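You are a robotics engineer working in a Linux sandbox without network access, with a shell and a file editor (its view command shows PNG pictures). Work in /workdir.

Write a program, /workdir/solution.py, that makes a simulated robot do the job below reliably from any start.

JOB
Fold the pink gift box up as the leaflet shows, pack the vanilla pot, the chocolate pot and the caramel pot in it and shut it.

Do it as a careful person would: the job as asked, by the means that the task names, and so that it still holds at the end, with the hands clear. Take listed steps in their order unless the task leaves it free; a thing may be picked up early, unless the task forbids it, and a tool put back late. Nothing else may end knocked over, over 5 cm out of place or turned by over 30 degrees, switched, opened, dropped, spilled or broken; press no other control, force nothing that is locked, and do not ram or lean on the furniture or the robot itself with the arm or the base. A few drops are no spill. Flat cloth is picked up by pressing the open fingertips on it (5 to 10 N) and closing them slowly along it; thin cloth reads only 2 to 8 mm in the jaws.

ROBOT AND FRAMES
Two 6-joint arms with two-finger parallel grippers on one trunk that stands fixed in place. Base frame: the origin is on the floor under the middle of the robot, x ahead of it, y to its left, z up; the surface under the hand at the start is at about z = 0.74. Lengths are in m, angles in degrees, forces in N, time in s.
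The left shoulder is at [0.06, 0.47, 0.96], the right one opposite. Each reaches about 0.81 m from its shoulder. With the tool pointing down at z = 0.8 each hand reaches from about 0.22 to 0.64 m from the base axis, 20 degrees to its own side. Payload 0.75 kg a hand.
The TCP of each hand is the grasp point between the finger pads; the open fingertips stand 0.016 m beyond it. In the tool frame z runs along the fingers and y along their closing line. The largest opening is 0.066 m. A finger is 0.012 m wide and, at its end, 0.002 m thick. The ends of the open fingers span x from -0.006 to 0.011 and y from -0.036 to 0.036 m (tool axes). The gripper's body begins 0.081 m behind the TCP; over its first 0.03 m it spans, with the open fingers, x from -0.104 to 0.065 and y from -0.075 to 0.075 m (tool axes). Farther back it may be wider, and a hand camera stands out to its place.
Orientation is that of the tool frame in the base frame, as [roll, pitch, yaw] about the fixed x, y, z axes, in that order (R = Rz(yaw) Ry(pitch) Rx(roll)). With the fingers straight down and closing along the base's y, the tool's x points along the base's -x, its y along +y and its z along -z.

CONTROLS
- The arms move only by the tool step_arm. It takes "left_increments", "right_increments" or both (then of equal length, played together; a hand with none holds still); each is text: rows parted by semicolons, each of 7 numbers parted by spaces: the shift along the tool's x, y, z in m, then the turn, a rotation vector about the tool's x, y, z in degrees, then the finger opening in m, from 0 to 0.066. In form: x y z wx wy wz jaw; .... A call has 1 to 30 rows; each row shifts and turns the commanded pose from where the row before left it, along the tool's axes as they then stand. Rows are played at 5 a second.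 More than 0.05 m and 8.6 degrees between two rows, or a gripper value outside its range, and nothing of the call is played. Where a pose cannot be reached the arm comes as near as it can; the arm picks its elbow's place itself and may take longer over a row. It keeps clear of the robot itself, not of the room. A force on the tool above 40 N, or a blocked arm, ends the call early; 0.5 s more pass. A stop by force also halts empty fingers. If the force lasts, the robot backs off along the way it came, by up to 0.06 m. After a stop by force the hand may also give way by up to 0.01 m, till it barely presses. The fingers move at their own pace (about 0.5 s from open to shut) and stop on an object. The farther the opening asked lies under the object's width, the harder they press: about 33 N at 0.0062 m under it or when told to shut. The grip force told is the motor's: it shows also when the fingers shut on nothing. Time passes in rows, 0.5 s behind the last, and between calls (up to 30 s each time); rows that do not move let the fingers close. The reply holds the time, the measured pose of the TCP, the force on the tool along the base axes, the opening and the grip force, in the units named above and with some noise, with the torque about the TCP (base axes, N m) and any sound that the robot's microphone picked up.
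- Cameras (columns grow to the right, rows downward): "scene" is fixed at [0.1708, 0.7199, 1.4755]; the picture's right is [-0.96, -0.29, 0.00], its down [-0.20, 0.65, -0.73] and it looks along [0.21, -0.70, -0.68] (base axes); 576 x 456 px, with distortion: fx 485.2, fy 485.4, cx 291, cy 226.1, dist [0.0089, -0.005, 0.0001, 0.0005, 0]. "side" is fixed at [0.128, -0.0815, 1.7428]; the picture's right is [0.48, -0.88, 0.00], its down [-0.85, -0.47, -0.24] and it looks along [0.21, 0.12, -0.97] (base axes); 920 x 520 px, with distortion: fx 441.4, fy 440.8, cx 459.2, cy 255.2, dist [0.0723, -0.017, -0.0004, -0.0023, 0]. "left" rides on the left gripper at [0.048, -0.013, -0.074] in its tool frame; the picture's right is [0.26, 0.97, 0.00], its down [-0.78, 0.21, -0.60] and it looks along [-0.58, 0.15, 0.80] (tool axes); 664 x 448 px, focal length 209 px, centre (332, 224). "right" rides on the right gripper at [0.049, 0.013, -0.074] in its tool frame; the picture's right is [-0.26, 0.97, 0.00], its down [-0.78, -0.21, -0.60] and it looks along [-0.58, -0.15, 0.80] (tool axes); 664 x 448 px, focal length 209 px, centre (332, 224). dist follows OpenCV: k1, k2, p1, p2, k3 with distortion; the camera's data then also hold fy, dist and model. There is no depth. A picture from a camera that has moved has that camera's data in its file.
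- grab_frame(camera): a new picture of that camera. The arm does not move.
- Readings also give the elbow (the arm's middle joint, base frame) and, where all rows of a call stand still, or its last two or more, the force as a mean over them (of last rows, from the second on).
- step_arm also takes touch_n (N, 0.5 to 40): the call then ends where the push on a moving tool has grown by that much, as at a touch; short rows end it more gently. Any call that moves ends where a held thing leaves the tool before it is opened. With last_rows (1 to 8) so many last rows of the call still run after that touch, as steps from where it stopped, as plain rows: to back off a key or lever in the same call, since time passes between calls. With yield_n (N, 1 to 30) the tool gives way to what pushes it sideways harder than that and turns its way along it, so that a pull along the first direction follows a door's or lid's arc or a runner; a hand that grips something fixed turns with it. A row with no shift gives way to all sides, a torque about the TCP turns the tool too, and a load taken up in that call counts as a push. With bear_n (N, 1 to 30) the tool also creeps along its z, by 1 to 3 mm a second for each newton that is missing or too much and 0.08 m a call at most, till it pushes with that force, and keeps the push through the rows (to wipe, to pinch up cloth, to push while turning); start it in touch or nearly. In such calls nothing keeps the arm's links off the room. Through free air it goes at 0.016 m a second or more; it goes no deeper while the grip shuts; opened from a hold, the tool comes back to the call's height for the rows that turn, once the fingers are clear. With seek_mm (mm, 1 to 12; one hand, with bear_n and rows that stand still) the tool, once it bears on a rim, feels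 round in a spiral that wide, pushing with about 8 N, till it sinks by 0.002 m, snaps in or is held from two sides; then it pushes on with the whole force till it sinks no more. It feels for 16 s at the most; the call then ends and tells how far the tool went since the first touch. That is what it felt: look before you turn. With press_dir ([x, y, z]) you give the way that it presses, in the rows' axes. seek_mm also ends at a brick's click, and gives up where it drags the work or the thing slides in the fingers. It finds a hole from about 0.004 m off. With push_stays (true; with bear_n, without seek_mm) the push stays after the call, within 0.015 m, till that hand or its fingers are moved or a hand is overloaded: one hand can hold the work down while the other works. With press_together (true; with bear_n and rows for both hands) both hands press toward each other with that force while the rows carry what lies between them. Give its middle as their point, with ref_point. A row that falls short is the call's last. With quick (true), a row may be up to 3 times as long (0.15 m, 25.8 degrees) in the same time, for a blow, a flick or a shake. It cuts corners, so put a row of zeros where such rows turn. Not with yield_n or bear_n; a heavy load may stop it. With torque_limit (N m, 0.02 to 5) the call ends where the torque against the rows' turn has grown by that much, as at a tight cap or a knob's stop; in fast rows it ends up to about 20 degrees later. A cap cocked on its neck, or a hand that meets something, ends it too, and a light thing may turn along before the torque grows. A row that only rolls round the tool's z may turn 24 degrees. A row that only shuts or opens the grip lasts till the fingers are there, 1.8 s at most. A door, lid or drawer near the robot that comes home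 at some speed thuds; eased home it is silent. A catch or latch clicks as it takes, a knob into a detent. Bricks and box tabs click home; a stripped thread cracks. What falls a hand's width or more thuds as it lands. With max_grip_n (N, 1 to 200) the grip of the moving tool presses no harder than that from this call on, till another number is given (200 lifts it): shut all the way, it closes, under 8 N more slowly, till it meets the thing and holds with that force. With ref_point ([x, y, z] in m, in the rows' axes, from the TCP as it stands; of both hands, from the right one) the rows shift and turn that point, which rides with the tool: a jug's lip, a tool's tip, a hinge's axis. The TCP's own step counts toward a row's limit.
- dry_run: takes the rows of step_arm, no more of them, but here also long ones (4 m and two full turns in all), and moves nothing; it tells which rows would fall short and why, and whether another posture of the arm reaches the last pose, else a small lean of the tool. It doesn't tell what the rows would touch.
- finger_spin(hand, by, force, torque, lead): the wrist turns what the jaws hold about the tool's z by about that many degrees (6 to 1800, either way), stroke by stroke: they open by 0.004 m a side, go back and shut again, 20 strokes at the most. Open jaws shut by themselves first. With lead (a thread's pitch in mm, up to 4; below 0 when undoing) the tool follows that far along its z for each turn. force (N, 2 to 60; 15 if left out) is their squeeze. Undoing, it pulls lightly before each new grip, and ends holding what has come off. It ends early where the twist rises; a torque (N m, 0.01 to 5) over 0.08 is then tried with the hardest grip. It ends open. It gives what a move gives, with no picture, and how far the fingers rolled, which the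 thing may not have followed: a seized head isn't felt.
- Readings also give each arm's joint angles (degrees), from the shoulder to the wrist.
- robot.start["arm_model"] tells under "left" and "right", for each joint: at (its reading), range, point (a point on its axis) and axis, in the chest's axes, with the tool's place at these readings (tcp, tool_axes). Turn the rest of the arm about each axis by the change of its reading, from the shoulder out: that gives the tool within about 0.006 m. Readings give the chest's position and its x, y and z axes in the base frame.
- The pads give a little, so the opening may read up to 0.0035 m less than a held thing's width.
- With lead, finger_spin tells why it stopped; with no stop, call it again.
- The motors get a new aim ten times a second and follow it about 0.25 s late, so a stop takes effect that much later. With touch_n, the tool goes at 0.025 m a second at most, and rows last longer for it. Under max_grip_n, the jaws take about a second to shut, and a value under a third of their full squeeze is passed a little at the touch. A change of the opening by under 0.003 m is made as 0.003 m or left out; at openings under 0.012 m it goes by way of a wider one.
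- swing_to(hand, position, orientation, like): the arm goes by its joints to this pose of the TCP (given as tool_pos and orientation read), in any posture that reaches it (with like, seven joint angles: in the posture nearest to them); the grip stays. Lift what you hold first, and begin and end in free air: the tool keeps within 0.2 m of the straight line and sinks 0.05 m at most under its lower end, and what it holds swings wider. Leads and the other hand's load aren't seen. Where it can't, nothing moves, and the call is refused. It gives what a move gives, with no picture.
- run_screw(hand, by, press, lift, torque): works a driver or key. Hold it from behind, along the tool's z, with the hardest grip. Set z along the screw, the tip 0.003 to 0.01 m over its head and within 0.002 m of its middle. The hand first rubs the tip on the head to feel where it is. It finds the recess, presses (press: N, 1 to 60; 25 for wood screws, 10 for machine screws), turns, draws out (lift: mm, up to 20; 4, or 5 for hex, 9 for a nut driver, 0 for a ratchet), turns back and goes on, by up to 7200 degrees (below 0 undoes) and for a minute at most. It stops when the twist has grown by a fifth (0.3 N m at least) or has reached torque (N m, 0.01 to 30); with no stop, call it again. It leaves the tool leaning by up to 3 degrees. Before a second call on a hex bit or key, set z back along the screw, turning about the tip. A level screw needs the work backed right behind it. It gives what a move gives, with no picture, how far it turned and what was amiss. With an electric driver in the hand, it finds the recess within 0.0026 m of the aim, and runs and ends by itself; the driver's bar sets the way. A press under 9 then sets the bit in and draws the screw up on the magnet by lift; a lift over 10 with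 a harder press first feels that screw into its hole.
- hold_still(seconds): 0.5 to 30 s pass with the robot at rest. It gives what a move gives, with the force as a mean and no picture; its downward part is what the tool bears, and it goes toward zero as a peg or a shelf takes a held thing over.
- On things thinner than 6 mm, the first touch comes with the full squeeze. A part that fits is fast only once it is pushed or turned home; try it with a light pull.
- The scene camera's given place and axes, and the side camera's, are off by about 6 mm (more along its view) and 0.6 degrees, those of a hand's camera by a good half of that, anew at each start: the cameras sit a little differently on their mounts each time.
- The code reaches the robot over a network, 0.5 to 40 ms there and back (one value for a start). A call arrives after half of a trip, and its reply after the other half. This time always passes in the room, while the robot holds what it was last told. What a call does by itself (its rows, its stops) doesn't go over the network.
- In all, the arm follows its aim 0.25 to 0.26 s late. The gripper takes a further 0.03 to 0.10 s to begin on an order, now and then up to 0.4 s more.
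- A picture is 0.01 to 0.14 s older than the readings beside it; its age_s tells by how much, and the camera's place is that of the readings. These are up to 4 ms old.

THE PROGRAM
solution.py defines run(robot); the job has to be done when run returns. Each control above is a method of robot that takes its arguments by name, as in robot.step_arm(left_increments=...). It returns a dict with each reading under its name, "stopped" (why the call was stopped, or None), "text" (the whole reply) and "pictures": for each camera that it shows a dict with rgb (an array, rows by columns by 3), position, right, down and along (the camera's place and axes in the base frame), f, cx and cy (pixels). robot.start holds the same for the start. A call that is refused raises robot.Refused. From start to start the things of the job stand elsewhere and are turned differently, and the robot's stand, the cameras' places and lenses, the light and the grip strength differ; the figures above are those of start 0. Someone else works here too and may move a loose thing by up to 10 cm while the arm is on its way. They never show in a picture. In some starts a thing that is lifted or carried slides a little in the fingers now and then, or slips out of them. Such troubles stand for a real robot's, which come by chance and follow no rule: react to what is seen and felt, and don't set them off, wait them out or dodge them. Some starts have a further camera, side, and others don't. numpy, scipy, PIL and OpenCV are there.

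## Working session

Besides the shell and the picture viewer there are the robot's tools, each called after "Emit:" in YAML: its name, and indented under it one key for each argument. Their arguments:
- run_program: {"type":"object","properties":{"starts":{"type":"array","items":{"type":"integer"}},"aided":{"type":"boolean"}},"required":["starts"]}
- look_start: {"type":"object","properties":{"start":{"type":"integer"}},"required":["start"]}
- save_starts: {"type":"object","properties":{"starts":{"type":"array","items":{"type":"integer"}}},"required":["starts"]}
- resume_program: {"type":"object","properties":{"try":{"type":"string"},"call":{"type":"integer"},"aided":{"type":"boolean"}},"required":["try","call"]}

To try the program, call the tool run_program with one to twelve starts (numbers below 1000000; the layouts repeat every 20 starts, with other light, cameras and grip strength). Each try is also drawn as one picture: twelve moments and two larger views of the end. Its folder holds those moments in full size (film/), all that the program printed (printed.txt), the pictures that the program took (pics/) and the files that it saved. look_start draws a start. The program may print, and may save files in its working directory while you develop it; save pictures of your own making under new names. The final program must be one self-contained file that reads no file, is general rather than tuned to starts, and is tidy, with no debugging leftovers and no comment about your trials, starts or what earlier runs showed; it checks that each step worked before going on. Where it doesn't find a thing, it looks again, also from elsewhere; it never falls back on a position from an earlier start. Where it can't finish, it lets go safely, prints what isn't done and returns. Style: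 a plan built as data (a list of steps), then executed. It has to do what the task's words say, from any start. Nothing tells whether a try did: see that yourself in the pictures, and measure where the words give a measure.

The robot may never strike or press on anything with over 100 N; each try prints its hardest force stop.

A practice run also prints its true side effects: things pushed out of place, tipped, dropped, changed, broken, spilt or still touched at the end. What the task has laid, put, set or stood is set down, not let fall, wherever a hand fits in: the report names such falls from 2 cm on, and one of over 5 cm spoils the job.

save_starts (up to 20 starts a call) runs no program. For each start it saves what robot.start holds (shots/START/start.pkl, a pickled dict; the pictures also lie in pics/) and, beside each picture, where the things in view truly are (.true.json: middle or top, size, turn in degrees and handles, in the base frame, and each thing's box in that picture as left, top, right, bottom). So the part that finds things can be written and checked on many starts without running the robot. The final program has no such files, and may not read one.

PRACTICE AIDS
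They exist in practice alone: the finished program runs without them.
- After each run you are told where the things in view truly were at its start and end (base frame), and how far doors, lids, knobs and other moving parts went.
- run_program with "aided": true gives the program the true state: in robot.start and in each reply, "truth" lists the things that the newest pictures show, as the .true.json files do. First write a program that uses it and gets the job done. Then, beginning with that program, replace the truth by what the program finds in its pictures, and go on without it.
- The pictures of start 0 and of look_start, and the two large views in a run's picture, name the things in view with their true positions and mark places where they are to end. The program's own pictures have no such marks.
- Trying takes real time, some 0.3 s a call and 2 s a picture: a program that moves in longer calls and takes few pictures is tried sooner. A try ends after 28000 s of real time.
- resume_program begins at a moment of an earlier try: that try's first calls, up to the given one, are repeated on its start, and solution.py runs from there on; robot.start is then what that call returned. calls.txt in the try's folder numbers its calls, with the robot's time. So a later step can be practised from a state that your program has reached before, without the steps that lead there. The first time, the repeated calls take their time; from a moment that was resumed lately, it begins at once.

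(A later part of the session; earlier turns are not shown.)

```bash
cd /workdir; cat src/p4_worker.py src/p7_pots.py
```

```text
from p3_arm import *


# ---------------------------------------------------------------- working at the box

def tool_axes(yaw=0.0, lean_u=0.0, lean_v=0.0):
    """Tool axes in the box frame. At yaw 0 the jaws close along u with the camera in front;
    the leans (degrees) tip the gripper's body toward +u and +v."""
    return turn(np.radians([-lean_v, lean_u, 0.0])) @ turn(np.radians(yaw + 90) * W) @ np.diag([-1.0, 1, -1])


def axes_from(body, camera):
    """Tool axes with the gripper's body in one direction from the tips, and its camera toward another."""
    z = -unit(body)
    x = unit(camera - z * (camera @ z))
    return np.c_[x, np.cross(z, x), z]


def jaw_line(axes, toward):
    """The closing line of the jaws, pointing that way."""
    return axes[:, 1] * np.sign(axes[:, 1] @ toward)


class Aim(namedtuple("Aim", "point axes jaw push", defaults=(None, 0))):
    """A waypoint in the box frame (mm): the point midway between the fingertips, the tool's axes,
    the opening (None keeps it) and the push (N; a number pushes down)."""

    def moved(self, u=0, v=0, w=0):
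        return self._replace(point=np.add(self.point, (u, v, w)))

    def back(self, length):
        return self._replace(point=self.point - length * self.axes[:, 2])

    def opened(self, jaw):
        return self._replace(jaw=jaw)

    def pushing(self, push):
        return self._replace(push=push)


class Worker(Rig):
    """Moves and looks, all relative to the box."""
    PARKING = {LEFT: (0.31, 0.39, 0.90), RIGHT: (0.31, -0.15, 0.92)}

    def __init__(self, robot):
        super().__init__(robot)
        self.engaged, self.packed = dict.fromkeys(HANDS), set()
        for hand in HANDS:
            self.anchor(hand)

    def angle(self, name):
        return self.tracker.angle(name)

    def width(self, hand):
        return self.arms[hand].width / MM

    def spot(self, aim):
        desk = self.tracker.desk()
        push = -aim.push * W if np.isscalar(aim.push) else desk[:3, :3] @ aim.push
        return Spot(desk @ frame(np.multiply(aim.point, MM), aim.axes), None if aim.jaw is None else aim.jaw * MM, push)

    def aim_at(self, pose):
        pose = inv(self.tracker.desk()) @ pose
        return Aim(pose[:3, 3] / MM, pose[:3, :3])

    def here(self, hand):
        return self.aim_at(self.tip(hand))

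    def gap_to(self, hand, aim):
        return norm(self.here(hand).point - aim.point)

    def reaches(self, hand, aim):
        pose = self.spot(aim).pose
        return self.joints_for(hand, pose, self.chains[hand].posture(pose @ inv(TIP)))[1] < MM

    # ---- moving

    def both(self, ways, step=25, swing=5.5, slack=5, **options):
        """Straight moves of one or both hands through their aims, in steps of that many mm and degrees."""
        paths = {}
        for hand, way in ways.items():
            paths[hand], miss = self.straight_path(hand, [self.spot(aim) for aim in way], step * MM, swing)
            if miss > slack * MM:
                raise Trouble(f"the {hand} hand cannot reach there")
        self.play(paths, **options)

    def go(self, hand, *aims, **options):
        self.both({hand: aims}, **options)

    def glide(self, hand, *aims, **options):
        """A move that meets nothing but air or a loose flap."""
        self.go(hand, *aims, free=True, **options)

    def feel_way(self, hand, *aims, **options):
        """Glide, and make sure that nothing has held the hand up."""
        way = unit(aims[-1].point - self.here(hand).point)
        self.glide(hand, *aims, **options)
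        if (aims[-1].point - self.here(hand).point) @ way > 8.5:
            raise Trouble(f"something is in the {hand} hand's way")

    def settle(self, hand, *aims, tries=1, **options):
        """Glide, then make good what is left of the error."""
        self.glide(hand, *aims, **options)
        for _ in range(tries):
            if self.gap_to(hand, aims[-1]) > 0.8:
                self.glide(hand, aims[-1])

    def squeeze(self, hand, jaw, rows=4, **options):
        """Move the jaws alone."""
        arm = self.arms[hand]
        arm.jaw = jaw * MM
        self.send(**{hand + "_increments": "; ".join([f"0 0 0 0 0 0 {arm.jaw:.4f}"] * rows)}, **options)

    def pinch(self, hands, aim_for):
        """Shut the jaws on a sheet of card, and check that it is between them."""
        self.both({hand: [aim_for(hand).opened(jaw) for jaw in (22, 12, 4, 0, 0, 0)] for hand in hands}, max_grip_n=200)
        for hand in hands:
            self.engaged[hand] = "pinch"
            if not 0.4 < self.width(hand) < 4:
                raise Trouble(f"the {hand} hand missed the card")

    def bear_down(self, hand, aim, reading):
        """Push down harder and harder, till the force reads that much or something clicks."""
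        push, clicks = 12, self.clicks
        for _ in range(5):
            self.go(hand, *[aim.pushing(push)] * 4)
            missing = reading - norm(self.arms[hand].force)
            if missing < 2 or self.clicks > clicks:
                break
            push += min(0.6 * missing, 7)

    def withdraw(self, hand, length=70, wider=16):
        """Open the jaws a little and draw the hand back along its fingers."""
        if self.engaged[hand]:
            self.engaged[hand] = None
            here, jaw = self.here(hand), min(self.width(hand) + wider, 66)
            self.go(hand, here, here.opened(jaw), here, here.back(10), here.back(length), slack=np.inf, max_grip_n=200)

    def obstacles(self, hand):
        other = self.arms[OTHER[hand]]
        parts = np.vstack([(part[:, None] + part).reshape(-1, 3) / 2 for part in hand_parts(other.width)])
        return np.vstack([self.tracker.faces(), apply(self.tracker.tool(other.hand, other.joints), parts)]
                         + [cap + POT_SKIN for cap in self.tracker.pots.values()])

    def parking(self, hand):
        axes = turn(-np.pi / 2 * W) @ tool_axes(0, -8 if hand == LEFT else 8)
        return self.aim_at(frame(self.PARKING[hand], axes)).opened(66)

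    def travel(self, hand, aim):
        """A long way through free air, by the shortest of some routes that keeps well off everything."""
        self.withdraw(hand)
        other = OTHER[hand]
        if not self.engaged[other] and SIDE[hand] * (aim.point - self.here(other).point)[0] < 110:
            self.park(other)
        here, points, best = self.here(hand), self.obstacles(hand), (np.inf, None)
        for detour, height in lattice((0, 1), (0, 100, 140, 180, 220)):
            rise, drop = (a.moved(w=max(height - a.point[2], 0)) for a in (here, aim))
            way = [rise] + [self.parking(hand)] * int(detour) + [drop, aim]
            path, miss = self.joint_path(hand, [self.spot(a) for a in way])
            if miss > 5 * MM:
                continue
            gaps = np.array([clearance(self.tracker.tool(hand, joints), jaw, points) for joints, jaw, _ in path]) / MM
            best = min(best, (len(path) + (np.maximum(20 - gaps, 0) ** 2).sum() / 10, path), key=lambda b: b[0])
            if gaps.min() > 20:
                break
        if best[1] is None:
            raise Trouble(f"the {hand} hand cannot reach there")
        self.play({hand: best[1]}, free=True)
        if self.gap_to(hand, aim) > 6:
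            self.anchor(hand)
            self.glide(hand, aim)

    def park(self, hand):
        if self.gap_to(hand, self.parking(hand)) > 20:
            self.travel(hand, self.parking(hand))

    def approach(self, hand, aim, folds=()):
        """Travel to a place near the work and look from there; follow the box if it has moved."""
        for _ in range(3):
            self.travel(hand, aim)
            self.look(hand, folds={name: self.angle(name) for name in folds})
            if self.gap_to(hand, aim) < 15:
                return
        raise Trouble("the box keeps moving")

    def hold_floor(self, hand, aim):
        """Pin the box to the table with one shut hand."""
        if self.engaged[hand] != "floor" or self.gap_to(hand, aim) > 8:
            self.travel(hand, aim.moved(w=100).pushing(0))
            self.engaged[hand] = "floor"
            self.glide(hand, aim.moved(w=14).pushing(0))
            self.go(hand, aim.moved(w=0.5).pushing(0), aim, step=6)

    def slide_box(self, place, press, drag=0.0):
        """With both hands on it, slide the box to a place (x, y), squared to the robot."""
        tracker = self.tracker
        goal = frame((*place, tracker.x[2]), turn(-np.pi / 2 * W))
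        holds = {hand: self.here(hand) for hand in HANDS}
        for _ in range(2):
            start = tracker.desk()
            shares = np.linspace(0, 1, int(distance(start, goal, 5 * MM, 1.5)) + 2)
            paths = {}
            for hand, hold in holds.items():
                local = frame(hold.point * MM, hold.axes)
                push = unit((goal @ local - start @ local)[:3, 3]) * drag - press * W
                way = [Spot(between(start, goal, share) @ local, None, push) for share in shares]
                paths[hand] = self.straight_path(hand, way + [Spot(goal @ local, None, -press * W)])[0]
            self.play(paths)
            left, right = (self.tip(hand)[:3, 3] for hand in HANDS)
            span, held = right - left, holds[RIGHT].point - holds[LEFT].point
            yaw = np.arctan2(span[1], span[0]) - np.arctan2(held[1], held[0])
            middle = (left + right - turn(yaw * W) @ (holds[LEFT].point + holds[RIGHT].point) * MM) / 2
            tracker.reset([0, 1, 5], [3 * MM, 3 * MM, 0.03], [*middle[:2], yaw])
            if distance(tracker.desk(), goal, 4 * MM, 1.5) < 1:
                break

    # ---- looking

    def look(self, *cameras, folds=()):
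        """Bring the belief up to date. Folds that were just worked on come with their likely angles.
        If the box is not as believed, all cameras look for it. Gives the first camera's picture."""
        tracker, pictures = self.tracker, [self.picture(camera) for camera in cameras]
        tracker.loosen(2 * MM)
        likely, former, before = dict(folds), {name: self.angle(name) for name in folds}, tracker.belief()
        fit = tracker.locate(pictures, likely, former)
        if fit.match < tracker.LEAST_MATCH or tracker.strays(fit):
            pictures += [self.picture(camera) for camera in (*HANDS, "scene") if camera not in cameras]
            tracker.believe(before)
            if tracker.relocate(pictures, likely, former).match < 0.35:
                tracker.believe(before)
                raise Trouble("the box is not in sight")
        return pictures[0]

    def inspect(self, hand, **folds):
        """After work on some folds: draw back and see where they have come to rest."""
        self.withdraw(hand)
        if self.width(hand) < 60:
            self.glide(hand, self.here(hand).opened(66), slack=np.inf)
        self.look(hand, "scene", folds={name.replace("_", " "): angle for name, angle in folds.items()})
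from p6_ends import *


# ---------------------------------------------------------------- the pots

# Each pot's place along the box (mm), and how far the hand leans to reach it.
BERTHS = {"vanilla": (-59, 28), "chocolate": (0, 18), "caramel": (59, 8)}
ON_BOARD, ON_FLOOR = TABLE_Z + POT_HEIGHT + np.array([BOARD_HEIGHT, CARD])


def box_point(job, place):
    return job.aim_at(frame(place)).point


def in_box(job, place):
    return (np.abs(box_point(job, place)[:2]) < (105, 51)).all()


def caps_around(job, picture, middle, reach):
    """Pot caps on the board, on the table or in the box, best first."""
    tracker, caps = job.tracker, []
    eye, poses = tracker.eye(picture)[:3, 3], tracker.poses()
    found = [cap for z in (ON_BOARD, ON_FLOOR) for cap in tracker.caps_in(picture, np.r_[middle[:2], z], reach, 0.55)]
    for cap in sorted(found, key=lambda cap: -cap.score - 0.15 * (cap.place[2] == ON_BOARD)):
        hidden = ray_hits(poses, eye, cap.place[None]).min() < 1
        afloat = cap.place[2] == ON_BOARD and in_box(job, cap.place)
        if not (hidden or afloat) and all(norm(cap.place - other.place) > 35 * MM for other in caps):
            caps.append(cap)
    return caps


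def find_pots(job):
    """Find the three pots and tell them apart by their caps: vanilla is palest, chocolate darkest."""
    for shift in (None, (0, 0, 70), (-30, 70, 40), (60, 20, 70), (-60, 0, 100)):
        if shift:
            job.travel(RIGHT, job.parking(RIGHT).moved(*shift))
        caps = caps_around(job, job.look(RIGHT), np.array([0.4, -0.17]), 0.2)[:3]
        if len(caps) == 3:
            caps.sort(key=lambda cap: cap.colour[0] - cap.colour[1])
            job.tracker.pots = {name: cap.place for name, cap in zip(("chocolate", "caramel", "vanilla"), caps)}
            return
    raise Trouble("not all three pots are in sight")


def sight_pots(job, name, reach=0.13):
    """Look around a pot. Each keeps a cap that is still at its place, and this one gets the nearest left.
    Gives the pots that were seen."""
    pots, seen = job.tracker.pots, set()
    places = [cap.place for cap in caps_around(job, job.look(RIGHT), pots[name], reach)]
    for within, names in ((20 * MM, BERTHS), (2 * reach, [name]), (120 * MM, BERTHS)):
        for pot in names:
            gaps = [norm(place - pots[pot]) for place in places]
            if pot not in seen and min(gaps, default=np.inf) < within:
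                pots[pot] = places.pop(int(np.argmin(gaps)))
                seen.add(pot)
    return seen


def pot_aim(cap, axes):
    return Aim(cap - 9 * W + 8 * axes[:, 2], axes)


def best_grasp(job, name):
    """The grasp, turned about the pot's axis, that the arm reaches and that leaves most room for the fingers."""
    tracker, chain = job.tracker, job.chains[RIGHT]
    cap, axes = box_point(job, tracker.pots[name]), tool_axes(90, BERTHS[name][1])
    points = np.vstack([tracker.faces()] + [place + POT_SKIN for pot, place in tracker.pots.items() if pot != name])

    def cost(spin):
        tool = job.spot(pot_aim(cap, turn(np.radians(spin) * W) @ axes)).pose @ inv(TIP)
        hover = frame(45 * MM * W) @ tool
        joints, miss = job.joints_for(RIGHT, hover @ TIP, chain.posture(hover))
        room = min(clearance(pose, 66 * MM, points) for pose in (tool, hover)) / MM
        return abs(spin) / 20 - min(room, 12) + 5 * miss / MM + max(20 - np.degrees(joints[4]), 0) / 2

    return pot_aim(cap, turn(np.radians(min(range(-90, 91, 15), key=cost)) * W) @ axes)


def hover_over(job, name):
    """Hover over a pot till two looks agree on its place; look from higher up if it isn't there."""
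    pots, height = job.tracker.pots, 70
    for _ in range(8):
        job.travel(RIGHT, best_grasp(job, name).moved(w=height).opened(66))
        before = pots[name]
        if name not in sight_pots(job, name, 0.06 + height * MM):
            height = min(height + 50, 170)
        elif height == 40 and norm((pots[name] - before)[:2]) < 3 * MM:
            return
        else:
            height = 40
    raise Trouble(f"the {name} pot is not in sight")


def grip_pot(job, name):
    grasp = pot_aim(box_point(job, job.tracker.pots[name]), job.here(RIGHT).axes)
    job.engaged[RIGHT] = "pot"
    job.glide(RIGHT, grasp.moved(w=25))
    job.settle(RIGHT, grasp, step=10)
    if job.here(RIGHT).point[2] > grasp.point[2] + 4:
        raise Trouble(f"the fingers don't get down beside the {name} pot")
    job.go(RIGHT, *[grasp.opened(jaw) for jaw in (58, 30, 30, 30, 30, 30)], max_grip_n=25)
    if not 44 < job.width(RIGHT) < 52:
        raise Trouble(f"the {name} pot is not between the fingers")
    return grasp


def carry_pot(job, name, way, cap):
    """Take a gripped pot along a way, see how far it has slid in the fingers, and lower it till it stands."""
    tracker, down = job.tracker, pot_aim(cap, way[-1].axes)
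    job.go(RIGHT, job.here(RIGHT).moved(w=8), way[0], step=12)
    job.glide(RIGHT, *way[1:])
    tracker.pots[name] = held = apply(tracker.desk(), (job.here(RIGHT).point + cap - down.point) * MM)
    picture = job.look(RIGHT)
    if job.width(RIGHT) < 44:
        raise Slip(f"the {name} pot has left the fingers")
    found = [(seen.score, slid) for slid in range(0, 16, 3)
             for seen in tracker.caps_in(picture, held - slid * MM * W, 4 * MM, 0.4)]
    down = down.moved(w=max(max(found, default=(0, 0))[1] - 2, 0))
    job.settle(RIGHT, down.moved(w=52))
    job.feel_way(RIGHT, down.moved(w=32), step=8)
    job.glide(RIGHT, down.moved(w=10))
    job.go(RIGHT, down, down.moved(w=-2).pushing(3), step=3)
    tracker.pots[name] = apply(tracker.desk(), cap * MM)
    here = job.here(RIGHT)
    job.go(RIGHT, *[here.opened(56)] * 4)
    job.go(RIGHT, here.moved(w=30), here.moved(w=85), step=12)
    job.engaged[RIGHT] = None


def move_pot(job, name):
    """Take a pot in over the right end wall to its place, clear of its neighbour; put it back if that fails."""
    pots, (u, lean) = job.tracker.pots, BERTHS[name]
    neighbours = [box_point(job, pots[pot])[0] for pot in job.packed if BERTHS[pot][0] < u]
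    cap = np.array([min(max([u] + [other + 58 for other in neighbours]), u + 8), 1, (CARD + POT_HEIGHT) / MM])
    origin, above = box_point(job, pots[name]), pot_aim(cap, tool_axes(90, lean)).moved(w=70)
    entry = [] if in_box(job, pots[name]) else [above.moved(u=max(origin[0], 190) - cap[0])]
    grasp = grip_pot(job, name)
    way = [grasp.moved(w=above.point[2] - grasp.point[2]), *entry, above]
    try:
        carry_pot(job, name, way, cap)
    except Trouble:
        if job.width(RIGHT) < 44:
            pots[name] = np.r_[job.tip(RIGHT)[:2, 3], ON_BOARD]
        elif job.width(RIGHT) < 52:
            here = job.here(RIGHT)
            carry_pot(job, name, [here.moved(w=above.point[2] - here.point[2]), *entry, way[0]], origin)
        raise


def in_berth(job, name):
    u, v, _ = box_point(job, job.tracker.pots[name])
    return abs(u - BERTHS[name][0]) < 12 and -11 < v < 27


def pack_pot(job, name):
    """Pack a pot. It and those before it must be seen standing in their places, out of the way of the lid's flaps."""
    wanted = list(BERTHS)[:list(BERTHS).index(name) + 1]
    job.park(LEFT)
    for pot in wanted:
        if pot not in job.packed:
            hover_over(job, pot)
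            if not in_berth(job, pot):
                move_pot(job, pot)
            seen = sight_pots(job, pot)
            job.packed = {other for other in job.packed | ({pot} & seen) if in_berth(job, other)}
    if len(job.packed) < len(wanted):
        raise Trouble("a pot is not seen standing in its place")
```

```bash
cd /workdir; cat src/p5_skills.py src/p9_plan.py
```

```text
from p4_worker import *


# ---------------------------------------------------------------- the flat blank

FOLDING_PLACE, PACKING_PLACE = (0.346, 0.176), (0.346, 0.06)
SET_SECONDS = 8
FLOOR_HOLDS = {"flat": Aim((75, 25, 1), tool_axes(-70, 22, -10), 0, 14),
               RIGHT: Aim((75, -8, 1), tool_axes(180, 22, -10), 0, 16),
               LEFT: Aim((-55, 0, 1), tool_axes(90, -8, -3), 0, 14)}


def find_blank(job):
    """Find the flat blank and set the cameras by it; from the parking places if it doesn't show from here."""
    tracker = job.tracker
    for attempt in range(2):
        pictures = [job.picture(camera) for camera in (*HANDS, "scene")]
        before = tracker.belief()
        for picture in pictures[:2]:
            tracker.seat_camera(picture)
        tracker.search_box(pictures)
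        if tracker.update(pictures, 45) > 0.7:
            return
        tracker.believe(before)
        job.both({hand: [job.parking(hand).moved(w=60 + 40 * attempt)] for hand in HANDS}, slack=np.inf)
    raise Trouble("the blank is not in sight")


def off_place(job, place, shift, swing):
    """Whether the box lies farther than that from a place, or more turned than that from square."""
    return distance(job.tracker.desk(), frame((*place, TABLE_Z), turn(-np.pi / 2 * W)), shift, swing) > 1


def drag_blank(job):
    """Slide the blank under two shut hands to where both arms reach all of it."""
    def hold(hand):
        aims = [Aim((142 * SIDE[hand], 0, 1.5), tool_axes(0, lean * SIDE[hand], 3), 0)
                for lean in ((8, 20, 32) if hand == LEFT else (18, 26, 34, 42))]
        return next((aim for aim in aims if job.reaches(hand, aim.moved(w=100))), aims[-1])

    for hand in HANDS:
        if job.angle("front") > 5:
            job.travel(hand, hold(hand).moved(w=100).opened(66))
    for _ in range(8):
        holds = {hand: hold(hand) for hand in HANDS}
        for height, jaw in ((100, 66), (30, 40)):
            job.both({hand: [aim.moved(w=height).opened(jaw)] for hand, aim in holds.items()}, free=True, slack=30)
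            before = job.tracker.desk()
            job.look(*HANDS)
            if height == 30 and not off_place(job, FOLDING_PLACE, 7 * MM, 2.5):
                return
            if distance(job.tracker.desk(), before, 20 * MM, 6) > 1:
                job.both({hand: [job.here(hand).moved(w=100 - height)] for hand in HANDS}, slack=30)
                break
        else:
            job.both({hand: [aim.moved(w=12)] for hand, aim in holds.items()}, free=True)
            job.both({hand: [aim, aim.pushing(7)] for hand, aim in holds.items()}, step=6)
            job.slide_box(FOLDING_PLACE, press=7, drag=5)
            job.both({hand: [aim, aim.moved(w=15)] for hand, aim in holds.items()})
    raise Trouble("the blank does not stay in place")


def pry(job, name, edge, outward, roll, grip):
    """Start a flap that lies flat: one fingertip stands on the card, the other nips the flap's
    edge, and the hand rolls about the first."""
    heel = np.array([*edge, 0]) - 65.5 * outward
    upright = tool_axes(90 if outward[1] else 0)

    def aim(width, angle, lift=0):
        way = outward * cos(angle) + W * sin(angle)
        return Aim(heel + way * (2 + width / 2) + lift * W, turn(np.cross(outward, W) * np.radians(angle)) @ upright, width)

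    if edge[0] < 0:
        job.hold_floor(RIGHT, FLOOR_HOLDS["flat"])
    else:
        job.park(RIGHT)
    job.approach(LEFT, aim(66, 0, 50))
    for angle in (-1.4, -2.2, -0.8, -2.8):
        job.settle(LEFT, aim(66, angle, 9), tries=2, max_grip_n=grip)
        job.engaged[LEFT] = "pry"
        job.go(LEFT, aim(66, angle, 1.5), aim(66, angle).pushing(14), step=4)
        press = 14 + np.clip(27 - norm(job.arms[LEFT].force), -5, 5)
        job.go(LEFT, aim(66, angle).pushing(press))
        job.squeeze(LEFT, 42)
        width = job.width(LEFT)
        if width > 56:
            break
        job.go(LEFT, aim(width, angle, 7))
    for angles, least in ((np.r_[ramp(angle, 1, 0.3), ramp(1, 3, 0.5), ramp(3, 14, 1)], 56),
                          (ramp(14, roll, 1.5), 47), ([roll] * 16, 47)):
        if job.width(LEFT) > least:
            job.go(LEFT, *[aim(width - 7 * (a / 42) ** 2, a).opened(42).pushing(press) for a in angles])
            angle = angles[-1]
    width = job.width(LEFT)
    wider, held = min(width + 7, 66), width > 47
    job.go(LEFT, aim(width, angle, 0.5).pushing(0.3 * press), aim(wider, angle, 4), aim(wider, angle, 10),
           aim(wider, angle / 2, 45), aim(66, 0, 70))
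    job.engaged[LEFT] = None
    job.inspect(LEFT, **{name: roll / 2 if held else job.angle(name) + 4})
    if not held and job.angle(name) < roll / 2:
        raise Trouble("the flap has slipped out of the nip")


# ---------------------------------------------------------------- front and back walls, ears

def wall_frame(wall, angle):
    """The foot of a long wall at that angle, the way up it, and its inner side."""
    way = V if wall == "back" else -V
    return 51 * way + 0.75 * W, way * cos(angle) + W * sin(angle), W * cos(angle) - way * sin(angle)


def fold_front(job):
    """Push the front wall well past upright with one finger, so that it springs back to about upright."""
    axes = tool_axes(90, -20, -3)

    def aim(angle, gap=0, force=0):
        foot, up, inner = wall_frame("front", angle)
        hang = np.interp(angle, [20, 50], [8, 13]) * wall_frame("front", max(angle, 90))[1]
        tip = foot + 55.8 * up - hang - np.interp(angle, [20, 90, 150], [0, 0.75, 3.3]) * inner + 22 * U - gap * V
        return Aim(tip + 33 * jaw_line(axes, V), axes, 66, force * inner + np.interp(angle, [30, 70], [3, 0]) * V * (force > 0))

    job.hold_floor(RIGHT, FLOOR_HOLDS["flat"])
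    job.approach(LEFT, aim(job.angle("front"), 7).moved(w=60))
    start = max(job.angle("front"), 13)
    job.glide(LEFT, aim(start, 7).moved(w=15))
    job.settle(LEFT, aim(start, 7))
    job.engaged[LEFT] = "push"
    job.go(LEFT, aim(start, 0, 0.5), step=4)
    job.go(LEFT, *[aim(angle, 0, np.interp(angle, [20, 160], [1, 4])) for angle in ramp(start, 151, 3)])
    job.wait(SET_SECONDS)
    job.go(LEFT, *[aim(angle, 0, 1) for angle in ramp(151, 100, 4)], aim(95, 8))
    for side in HANDS:
        job.tracker.expect(side + " front ear", -11, 4)
    job.inspect(LEFT, front=86)


def from_left(angle, tilt, rise=0):
    """Tool axes that come from the left at a sheet that slopes up to the back, with the jaws across it."""
    _, up, inner = wall_frame("back", angle)
    return axes_from(cos(rise) * (sin(tilt) * up - cos(tilt) * U) + sin(rise) * inner, up)


def raise_back(job):
    """Slip a finger under the left wing and on under the lid, and swing lid and back wall upright."""
    def aim(angle, u=-80):
        _, up, inner = wall_frame("back", angle)
        axes = from_left(angle, np.interp(angle, [0, 90], [0, 35]), np.interp(angle, [0, 45, 90], [36, 18, 12]))
        return Aim((u, 51, 6 * cos(angle)) + 115 * up + 30 * jaw_line(axes, inner), axes, 60)

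    job.hold_floor(RIGHT, FLOOR_HOLDS[RIGHT])
    start = job.angle("back") * (job.angle("back") > 6)
    job.approach(LEFT, aim(start, -168).moved(w=35))
    job.settle(LEFT, aim(start, -160), tries=3)
    job.engaged[LEFT] = "push"
    job.go(LEFT, aim(start), step=8)
    job.go(LEFT, *[aim(angle) for angle in ramp(start, 90, 5)])
    job.wait(SET_SECONDS)
    job.go(LEFT, *[aim(angle) for angle in ramp(90, 50, 5)], aim(50, -140))
    job.tracker.expect("left wing", job.angle("left wing"), 8)
    job.inspect(LEFT, back=48)


def crease_back(job):
    """Pinch the lid near its hinge and fold the back wall far over; the lid bends back and stays out of the way."""
    def aim(angle, lid, effort=0):
        foot, up, inner = wall_frame("back", angle)
        push = np.interp(angle, [50, 100, 128, 151], [0, 4.5, 4, 0]) * inner - np.interp(angle, [65, 90, 128, 151], [0, 11, 8, 0]) * W
        return Aim(foot + 55.8 * up - 84 * U + 20 * wall_frame("back", angle + lid)[1], from_left(angle + lid, 40), 0, effort * push)

    job.hold_floor(RIGHT, FLOOR_HOLDS[RIGHT])
    job.approach(LEFT, aim(job.angle("back"), job.angle("lid")).opened(60).back(90))
    start, lid = job.angle("back"), job.angle("lid")
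    job.engaged[LEFT] = "pinch"
    job.settle(LEFT, aim(start, lid).opened(50))
    job.pinch([LEFT], lambda _: aim(start, lid))
    job.go(LEFT, *[aim(*both, 1) for both in ramp((start, lid), (128, -62), 3)])
    job.park(RIGHT)
    job.go(LEFT, *[aim(*both, 1) for both in ramp((128, -62), (151, -65), 3)])
    job.wait(SET_SECONDS)
    job.go(LEFT, *[aim(*both) for both in ramp((151, -65), (82, -37), 3)])
    job.withdraw(LEFT, 100, wider=48)
    job.tracker.loosen(4 * MM)
    job.tracker.expect("left wing", 12, 6)
    job.inspect(LEFT, back=80, lid=-37)


def fold_ear(job, hand, wall):
    """Push an ear well past its place with the shut fingers while the other hand pins the floor."""
    name, out = f"{hand} {wall} ear", SIDE[hand] * U

    def aim(angle, gap=0):
        foot, up, inner = wall_frame(wall, job.angle(wall))
        along, outer = out * cos(angle) + inner * sin(angle), out * sin(angle) - inner * cos(angle)
        point = (foot + 103.5 * out + np.interp(angle, [0, 150], [29, 25]) * up
                 + np.interp(angle, [0, 50], [41, 38]) * along + (4.5 + gap) * outer)
        if wall == "front":
            axes = tool_axes(95, SIDE[hand] * 22, np.interp(angle, [0, 130], [0, 4]))
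        elif hand == LEFT:
            axes = tool_axes(105, np.interp(angle, [0, 60], [-40, -36]), np.interp(angle, [0, 130], [-10, -20]))
        else:
            axes = tool_axes(70, np.interp(angle, [0, 90], [36, 22]), np.interp(angle, [0, 130], [0, -20]))
        return Aim(point, axes, 0)

    if job.engaged[hand]:
        job.park(hand)
    job.hold_floor(OTHER[hand], FLOOR_HOLDS[OTHER[hand]])
    job.approach(hand, aim(job.angle(name), 10).back(70).opened(66))
    start = job.angle(name)
    job.glide(hand, aim(start, 10).back(40))
    job.engaged[hand] = "push"
    job.settle(hand, aim(start, 10))
    for first, last in ((start, max(start, 60)), (max(start, 60), 100), (100, 150)):
        job.glide(hand, *[aim(angle) for angle in ramp(first, last, 8)])
    job.wait(SET_SECONDS)
    job.glide(hand, *[aim(angle) for angle in ramp(150, 90, 8)], aim(90, 10))
    job.inspect(hand, **{name: 85, wall: min(job.angle(wall), 78 if wall == "front" else 70)})


def stand_wall(job, wall):
    """Pinch a long wall's left ear and bring the wall upright; the back wall is held there, and with it the box."""
    back = wall == "back"

    def aim(angle):
        foot, up, inner = wall_frame(wall, angle)
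        lean = -14 + 0.9 * (92 - angle) if back else 2 - 0.9 * (92 - angle)
        return Aim(foot - 103.5 * U + (9 if back else 30) * up + 32.5 * inner, tool_axes(180, 0, lean), 0)

    job.park(RIGHT)
    job.approach(LEFT, aim(job.angle(wall)).moved(w=95 if back else 75).opened(66), folds=(wall, f"left {wall} ear"))
    start, end = min(job.angle(wall), 88), 95
    job.engaged[LEFT] = "pinch"
    job.settle(LEFT, *[aim(start).moved(w=height).opened(32) for height in (55, 20, 0)])
    job.pinch([LEFT], lambda _: aim(start))
    job.go(LEFT, *[aim(angle).pushing(4 * (angle - start) / (end - start)) for angle in ramp(start, end, 2)])
    job.tracker.expect(f"left {wall} ear", 90, 2)
    if back:
        job.go(LEFT, job.here(LEFT).pushing(14))
        job.tracker.expect(wall, 92, 2)
        job.engaged[LEFT] = "ear"
    else:
        job.wait(SET_SECONDS)
        job.go(LEFT, aim(90))
        job.inspect(LEFT, front=87)
from p8_lid import *


# ---------------------------------------------------------------- the plan

# least: the angles that these folds must be seen to keep before the step counts as done.
Step = namedtuple("Step", "text action arguments least tries", defaults=((), {}, 4))
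FOLDING_ACTIONS = (pry, fold_front, raise_back, crease_back, fold_ear, stand_wall)

PLAN = [
    Step("find the blank", find_blank),
    Step("find the pots", find_pots),
    Step("slide the blank between the hands", drag_blank),
    Step("start the front wall", pry, ("front", (-40, -106.8), -V, 38, 12), {"front": 11}, 8),
    Step("raise the front wall", fold_front, (), {"front": 72}),
    Step("start the left wing", pry, ("left wing", (-146.8, 169), -U, 28, 6), {"left wing": 11}, 8),
    Step("start the left end", pry, ("left inner", (-221, 22), -U, 42, 6), {"left inner": 14}, 8),
    Step("start the right end", pry, ("right inner", (221, -22), U, 42, 6), {"right inner": 14}, 8),
    Step("lift the back wall", raise_back, (), {"back": 30}),
    Step("raise the back wall", crease_back, (), {"back": 64}),
    *[Step(f"fold in the {hand} {wall} ear", fold_ear, (hand, wall), {f"{hand} {wall} ear": 72})
      for hand in HANDS for wall in ("back", "front")],
    Step("stand the front wall upright", stand_wall, ("front",), {"front": 81}),
    Step("raise the right end wall", raise_end, (RIGHT,), {"right outer": 28}),
    Step("lock the right end wall", lock_end, (RIGHT,), {"right outer": 85}),
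    Step("raise the left end wall", raise_end, (LEFT,), {"left outer": 28}),
    Step("lock the left end wall", lock_end, (LEFT,), {"left outer": 85}),
    Step("slide the box to the pots", slide_to_pots),
    *[Step(f"pack the {name} pot", pack_pot, (name,)) for name in BERTHS],
    Step("fold the lid's wings", fold_wings, (), {"left wing": 52, "right wing": 52}),
    Step("fold the tuck flap", fold_tuck, (), {"tuck": 48}),
    Step("put the wings inside the end walls", enter_wings, (), {"lid": 33, "left wing": 80, "right wing": 80}),
    Step("put the tuck flap inside the front wall", enter_tuck),
    Step("press the lid shut", press_lid, (), {"lid": 87}),
]


def let_go(job):
    """Take both hands off the box, whatever they were doing."""
    for hand in HANDS:
        for action in (job.withdraw, job.park):
            try:
                action(hand)
            except Trouble as trouble:
                print(f"  while letting go: {trouble}")


def carry_out(job, step):
    """Try a step till it is seen to have worked; False if it never is."""
    for _ in range(step.tries):
        try:
            if step.action in FOLDING_ACTIONS and off_place(job, FOLDING_PLACE, 22 * MM, 9):
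                drag_blank(job)
            step.action(job, *step.arguments)
        except Trouble as trouble:
            print(f"  {step.text}: {trouble}")
            let_go(job)
            job.tracker.loosen(5 * MM)
            with suppress(Trouble):
                job.look(*HANDS, "scene", folds={name: job.angle(name) for name in {*step.least, *job.tracker.bent_folds()}})
            continue
        short = [name for name, least in step.least.items() if job.angle(name) < least]
        if not short:
            return True
        print(f"  {step.text}: not folded far enough: {', '.join(short)}")
    return False


def run(robot):
    job = Worker(robot)
    for number, step in enumerate(PLAN):
        if not carry_out(job, step):
            let_go(job)
            print("Not done:", "; ".join(left.text for left in PLAN[number:]))
            return
        print("Done:", step.text)
```

```bash
cd /workdir; cat src/p6_ends.py src/p8_lid.py
```

```text
from p5_skills import *


# ---------------------------------------------------------------- the end walls
# These moves lie in a plane across the end: places are (outward from the box's middle, up), in mm.

def slope(angle):
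    return np.array([cos(angle), sin(angle)])


def end_aim(hand, tip, width, lean, push=0):
    """The outer fingertip at a place, the other a width inward of it, the hand leaning outward."""
    side = SIDE[hand]
    forward = np.interp(lean, [0, 28, 44], [-13, -2, 0]) if hand == LEFT else np.interp(lean, [0, 20, 44], [-18, -8, 2])
    out, up = np.array(tip) - width / 2 * slope(-lean)
    axes = turn(side * np.radians(lean) * V) @ tool_axes(0, 0, forward)
    return Aim(np.array([side * out, -8 if hand == LEFT else 0, up]), axes, width, push)


def ridge(outer, top):
    """Where the top strip meets the inner wall, for these angles of outer wall and strip."""
    return np.array([105.8, 0.75]) + 55.9 * slope(outer) + 5 * slope(outer + top)


def clamp_end(job, hand, push=12):
    """Grip a locked end wall low down, which presses it home and holds the box."""
    def aim(height, jaw):
        return end_aim(hand, (103.3, height), 0, 0).opened(jaw)

    if job.engaged[hand] != "end":
        job.approach(hand, aim(95, 66))
        job.engaged[hand] = "end"
        job.glide(hand, aim(70, 30), aim(20, 30))
        job.go(hand, aim(8, 30), aim(5, 12), aim(3, 12).pushing(min(push, 4)))
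        job.go(hand, *[aim(3, 0).pushing(min(push, 6))] * 3, aim(2, 0).pushing(push), max_grip_n=200)


def hold_for_end(job, hand):
    """The other hand holds the box: by the back ear while no end is locked, then by the locked end."""
    if hand == LEFT:
        clamp_end(job, RIGHT)
    elif job.engaged[LEFT] != "ear":
        stand_wall(job, "back")


def raise_end(job, hand):
    """Scoop the inner wall up, pinch it and pull the outer wall up by it."""
    def scoop(angle):
        return end_aim(hand, ridge(np.interp(angle, [25, 63], [0, 4]), 5) + 54.3 * slope(angle) - 17 * slope(63), 30, 27)

    def pull(outer):
        inner = np.interp(outer, [4, 40, 80], [63, 75, 90])
        return end_aim(hand, ridge(outer, 5) + 39 * slope(inner), 0, 90 - inner)

    hold_for_end(job, hand)
    start = end_aim(hand, (230, 7), 30, 27)
    job.approach(hand, start.moved(w=100).opened(66))
    job.glide(hand, start.moved(w=15))
    job.settle(hand, start)
    job.engaged[hand] = "pinch"
    job.go(hand, *[scoop(angle) for angle in ramp(22, 63, 4)],
           *[end_aim(hand, ridge(4, 5) + 39 * slope(63), width, 27) for width in (20, 10, 1)],
           pull(4), pull(4), pull(4), max_grip_n=200)
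    if not 0.4 < job.width(hand) < 4:
        raise Trouble(f"the {hand} hand missed the inner wall")
    job.go(hand, *[pull(angle) for angle in ramp(4, 80, 4)])
    if hand == RIGHT:
        job.slide_box(PACKING_PLACE, press=2)
        job.go(LEFT, job.here(LEFT).pushing(14))
    job.wait(SET_SECONDS)
    job.go(hand, *[pull(angle) for angle in ramp(80, 48, 6)], pull(48).opened(40))
    job.withdraw(hand, 40)
    job.inspect(hand, **{hand + " outer": 42, hand + " inner": 25})


def roll_over(job, hand):
    """Push the outer wall upright and the inner wall over and down, then squeeze the two together."""
    def by_inner_tip(out, up, width, lean):
        return end_aim(hand, (out, up) + width * slope(-lean), width, lean)

    if job.angle(hand + " inner") < 50:
        legs = [[(195, 72, 0, 25)], [(170, 74, 0, 25), (150, 84, 0, 27), (130, 90, 0, 30)],
                [(112, 91, 20, 36), (96, 87, 45, 44)], [(83, 77, 54, 44), (74, 66, 46, 34)]]
    else:
        legs = [[(122, 78, 60, 44)], [(92, 82, 60, 44), (71, 77, 54, 40)]]
    job.travel(hand, by_inner_tip(*legs[0][0]).moved(w=50))
    job.engaged[hand] = "push"
    for leg in legs + [[(69, 55, 41, 20), (69, 44, 39, 8)]]:
        job.glide(hand, *[by_inner_tip(*place) for place in leg], step=6, swing=4)
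    for way in ([end_aim(hand, (107.5, 38), width, 0) for width in (32, 26, 20, 15, 10)],
                [end_aim(hand, (106.8, 38), 6, 0).opened(0)] * 6):
        with suppress(Slip):    # the inner wall may give way under the finger
            job.go(hand, *way, max_grip_n=200)
    if job.width(hand) > 6:
        job.squeeze(hand, 0)
    if not 4 < job.width(hand) < 8:
        raise Trouble("the double wall is not between the fingers")


def press_strip(job, hand):
    """The inner finger keeps the inner wall over its slot while the outer one swings up on the ridge and presses it down."""
    out, clicks, held = SIDE[hand] * U, job.clicks, job.here(hand).point

    def aim(swing, width, height, share=1, reach=0):
        body = unit(W - share * 0.29 * out - (0.3 + share * 0.17) * V)
        across = out * cos(swing + reach) + V * sin(swing + reach)
        span = width * unit(across * body[2] - W * (across @ body))
        inner = held[0] * U + (reach - 3 - 4.8 * sin(swing)) * out + np.interp(sin(swing), [0, 1], [held[1], -17]) * V + height * W
        return Aim(inner + span / 2, axes_from(body, SIDE[hand] * np.cross(span, body)), width, 4 * out)

    job.go(hand, aim(0, 6, 38, 0).opened(0))
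    job.go(hand, *[aim(swing, np.interp(swing, [0, 55], [10, 58]), np.interp(swing, [30, 70], [38, 42]), min(swing / 25, 1))
                   for swing in ramp(0, 84, 4)], aim(84, 58, 42))
    if job.gap_to(hand, aim(84, 58, 42)) > 9:
        raise Trouble("the finger has not come up on the ridge")
    job.go(hand, aim(84, 58, 36), aim(84, 58, 35).pushing(3 * out - 6 * W), step=2)
    for reach in (2, 4, 0):
        if job.clicks == clicks:
            job.go(hand, *[aim(84, 58, 34, reach=reach).pushing(2 * out - 8 * W)] * 4)
            job.bear_down(hand, aim(84, 58, 33, reach=reach), 34)
    job.go(hand, aim(84, 58, 34).pushing(0), aim(84, 58, 42, reach=-4).pushing(0), job.here(hand).moved(w=25).pushing(0))


def lock_end(job, hand):
    """Roll the inner wall over and press the strip down till the tab clicks into the floor."""
    rests = {LEFT: Aim((-140, 0, 1.5), tool_axes(0, -12, 3), 0, 12), RIGHT: Aim((104, 0, 57.5), tool_axes(-90, 18, -5), 0, 12)}
    tracker, clicks = job.tracker, job.clicks
    hold_for_end(job, hand)
    if hand == RIGHT:
        job.go(LEFT, job.here(LEFT).pushing(6))
    try:
        roll_over(job, hand)
        for name, angle in (("outer", 89), ("top", 50), ("inner", 130)):
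            tracker.expect(f"{hand} {name}", angle, 2)
        job.hold_floor(OTHER[hand], rests[OTHER[hand]])
        job.look(*HANDS)
        press_strip(job, hand)
    finally:
        for name, angle in (("outer", 52), ("top", 40), ("inner", 72)):
            tracker.expect(f"{hand} {name}", angle, 6)
    if job.clicks == clicks:
        raise Trouble("the tab has not clicked")
    for name, angle in (("outer", 89.5), ("top", 92), ("inner", 88), ("front ear", 90), ("back ear", 90)):
        tracker.lock(f"{hand} {name}", angle)
    for name in ("front", "back"):
        tracker.lock(name, 89.5)
    job.inspect(hand)


def slide_to_pots(job):
    """Take the box by both ends to where the right hand reaches all of its floor, unless it stands there."""
    if off_place(job, PACKING_PLACE, 16 * MM, 5):
        for hand in HANDS:
            clamp_end(job, hand, push=2)
        job.slide_box(PACKING_PLACE, press=2)
        for hand in HANDS:
            job.withdraw(hand, 100)
        job.inspect(RIGHT)
        if off_place(job, PACKING_PLACE, 20 * MM, 7):
            raise Trouble("the box has not come along")
from p7_pots import *


# ---------------------------------------------------------------- the lid

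def lid_frame(angle):
    """The lid's hinge, the way along the lid from it, and its inner side."""
    return np.array([0, 51, 56.55]), W * cos(angle) - V * sin(angle), -W * sin(angle) - V * cos(angle)


def wing_frame(hand, lid, angle):
    """A point on a wing's hinge, the way out along the wing, and its outer side."""
    foot, along, inner = lid_frame(lid)
    out = SIDE[hand] * U
    return foot + 97.5 * out + 67 * along, out * cos(angle) + inner * sin(angle), out * sin(angle) - inner * cos(angle)


def fold_wings(job):
    """Pinch both wings and fold first one, then the other well past square."""
    def aim(hand, lid, angle):
        point, out, _ = wing_frame(hand, lid, angle)
        return Aim(point + 29 * out, axes_from(cos(35) * lid_frame(lid)[1] + sin(35) * out, out), 0)

    def present(hand):
        return aim(hand, job.angle("lid"), job.angle(hand + " wing"))

    for hand in HANDS:
        job.approach(hand, present(hand).back(60).opened(66))
    job.engaged = dict.fromkeys(HANDS, "pinch")
    for length in (30, 0, 0):
        job.both({hand: [present(hand).back(length).opened(40)] for hand in HANDS}, free=True)
    job.pinch(HANDS, present)
    state = job.angle("lid"), job.angle("left wing"), job.angle("right wing")
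    for goal in ((-17, 55, 55), (-12, 115, 55), (-12, 55, 55), (-12, 55, 115), (-17, 68, 68)):
        job.both({hand: [aim(hand, angles[0], angles[1 + i]) for angles in ramp(state, goal, 5)]
                  for i, hand in enumerate(HANDS)})
        state = goal
        if max(goal) > 90:
            job.wait(6)
    job.both({hand: [aim(hand, -17, 68).opened(jaw).back(length) for jaw, length in ((10, 0), (30, 0), (30, 60), (66, 70))]
              for hand in HANDS})
    job.engaged = dict.fromkeys(HANDS)
    job.look(*HANDS, folds={"lid": -24, "left wing": 68, "right wing": 68})


def fold_tuck(job):
    """Pinch the tuck flap and fold it well past square, leaning the lid back to keep within the wrist's range."""
    def aim(lid, angle):
        foot, along, _ = lid_frame(lid)
        out = lid_frame(lid + angle)[1]
        return Aim(foot + 99.2 * along - 50 * U + 39 * out, axes_from(out - U, U), 0)

    job.park(RIGHT)
    job.approach(LEFT, aim(job.angle("lid"), job.angle("tuck")).back(60).opened(66))
    lid, start = job.angle("lid"), job.angle("tuck")
    job.engaged[LEFT] = "pinch"
    job.settle(LEFT, aim(lid, start).back(30).opened(40), aim(lid, start).opened(40))
    job.pinch([LEFT], lambda _: aim(lid, start))
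    job.go(LEFT, *[aim(np.interp(angle, [0, 45, 112], [lid, lid - 10, -70]), angle) for angle in ramp(start, 112, 5)])
    job.wait(6)
    job.go(LEFT, *[aim(*both) for both in ramp((-70, 112), (-33, 65), 5)])
    job.withdraw(LEFT, 55)
    job.tracker.loosen(3 * MM)
    job.inspect(LEFT, lid=-33, tuck=64)


def behind_lid(lid, twist):
    """The left hand with one fingertip behind the lid; with less twist the other one comes in on the wing."""
    foot, along, inner = lid_frame(lid)
    axes = tool_axes(90 - twist, -35, 6)
    return Aim(foot + 60 * along - 2.5 * inner - 82 * U - 21 * jaw_line(axes, V), axes, 42)


def enter_wings(job, end=50):
    """Swing the lid forward with both wings pressed in, till they are inside the end walls. The left hand stays."""
    def on_wing(lid, angle, gap=0):
        point, out, outer = wing_frame(RIGHT, lid, angle)
        return Aim(point + 34 * out + (3 + gap) * outer, tool_axes(0, 36, 8), 0)

    job.park(RIGHT)
    upright = behind_lid(0, 65)
    job.approach(LEFT, upright.moved(-50, 110, 45).opened(66))
    job.glide(LEFT, upright.moved(0, 110, -6))
    job.engaged[LEFT] = "lid"
    job.glide(LEFT, upright.moved(0, 30, -6), behind_lid(5, 65), step=8)
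    job.tracker.expect("lid", max(job.angle("lid"), 0), 5)
    job.approach(RIGHT, on_wing(5, 68, 20).back(50).opened(66))
    job.engaged[RIGHT] = "push"
    job.glide(RIGHT, on_wing(5, 68, 10))
    state = 5, 65, 60
    for goal in ((8, 25, 100), (20, 25, 100), (35, 25, 100), (end, 42, 85)):
        states = ramp(state, goal, 4)
        job.both({LEFT: [behind_lid(lid, twist) for lid, twist, _ in states],
                  RIGHT: [on_wing(lid, wing) for lid, _, wing in states]}, free=True)
        state = goal
    job.go(RIGHT, on_wing(end, 85, 20), on_wing(end, 85, 40).moved(w=70).opened(66))
    job.engaged[RIGHT] = None
    job.look(RIGHT, "scene", folds={"lid": end - 6, "left wing": 88, "right wing": 88})


def tucked_in(job):
    """Inside the front wall the tuck flap hangs about straight down; outside it springs out."""
    return job.angle("lid") > 62 and job.angle("lid") + job.angle("tuck") > 162


def enter_tuck(job, end=72):
    """Squeeze lid and tuck flap together between the fingertips, and lower them till the flap is inside the front wall."""
    def aim(lid, angle):
        foot, along, inner = lid_frame(lid)
        _, out, under = lid_frame(lid + angle)
        corner = foot + 99.2 * along + 22 * U
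        on_lid, on_flap = corner - 36 * along - 0.75 * inner, corner + np.interp(lid, [56, 72], [27, 22]) * out - 0.75 * under
        return Aim((on_lid + on_flap) / 2, axes_from(cos(10) * np.cross(U, unit(on_lid - on_flap)) + sin(10) * U, U),
                   norm(on_lid - on_flap))

    def by_lid_finger(lid, jaw):
        foot, along, inner = lid_frame(lid)
        axes = tool_axes(90, 10, np.interp(jaw, [46, 66], [-14, -7]))
        return Aim(foot + 22 * U + 63 * along - 0.75 * inner - jaw / 2 * jaw_line(axes, V), axes, jaw)

    if tucked_in(job):
        return
    if job.engaged[LEFT] != "lid" and job.angle("lid") < 40:
        enter_wings(job)
    job.approach(RIGHT, aim(50, job.angle("tuck")).back(60).opened(66))
    start = job.angle("tuck")
    job.glide(RIGHT, aim(50, start).back(15).opened(66))
    job.engaged[RIGHT] = "lid"
    job.glide(RIGHT, aim(50, start).opened(66), aim(50, start))
    job.park(LEFT)
    state = 50, start
    for goal in ((50, 85), (50, 102), (50, 119), (56, 119), (64, 117), (end, 113), (end, 113)):
        job.feel_way(RIGHT, *[aim(*both) for both in ramp(state, goal, 4)])
        state = goal
    job.glide(RIGHT, by_lid_finger(end, 46), by_lid_finger(end, 56), by_lid_finger(end, 66))
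    job.glide(RIGHT, *[by_lid_finger(lid, 66) for lid in ramp(end, 82, 3)])
    job.inspect(RIGHT, lid=78, tuck=99)
    if not tucked_in(job):
        raise Trouble("the tuck flap is not inside the front wall")


def press_lid(job):
    """Press the lid's front edge down flush with the walls."""
    def aim(lid):
        foot, along, inner = lid_frame(lid)
        return Aim(foot + 15 * U + 87 * along - 1.5 * inner, tool_axes(90, 10, -3), 0)

    enter_tuck(job)
    start = min(job.angle("lid") - 6, 80)
    job.travel(RIGHT, aim(start).moved(w=35))
    job.engaged[RIGHT] = "push"
    job.feel_way(RIGHT, *[aim(lid) for lid in (start, *ramp(start, 86, 2))], step=6)
    job.go(RIGHT, aim(88.5).pushing(1), aim(90).pushing(3), *[aim(90.6).pushing(5)] * 10, step=2)
    job.withdraw(RIGHT, 80)
    for hand in HANDS:
        job.park(hand)
    job.wait(SET_SECONDS)
    job.look(*HANDS, "scene", folds={"lid": 90, "tuck": 90})
    if not tucked_in(job):
        raise Trouble("the lid has not stayed in")
```

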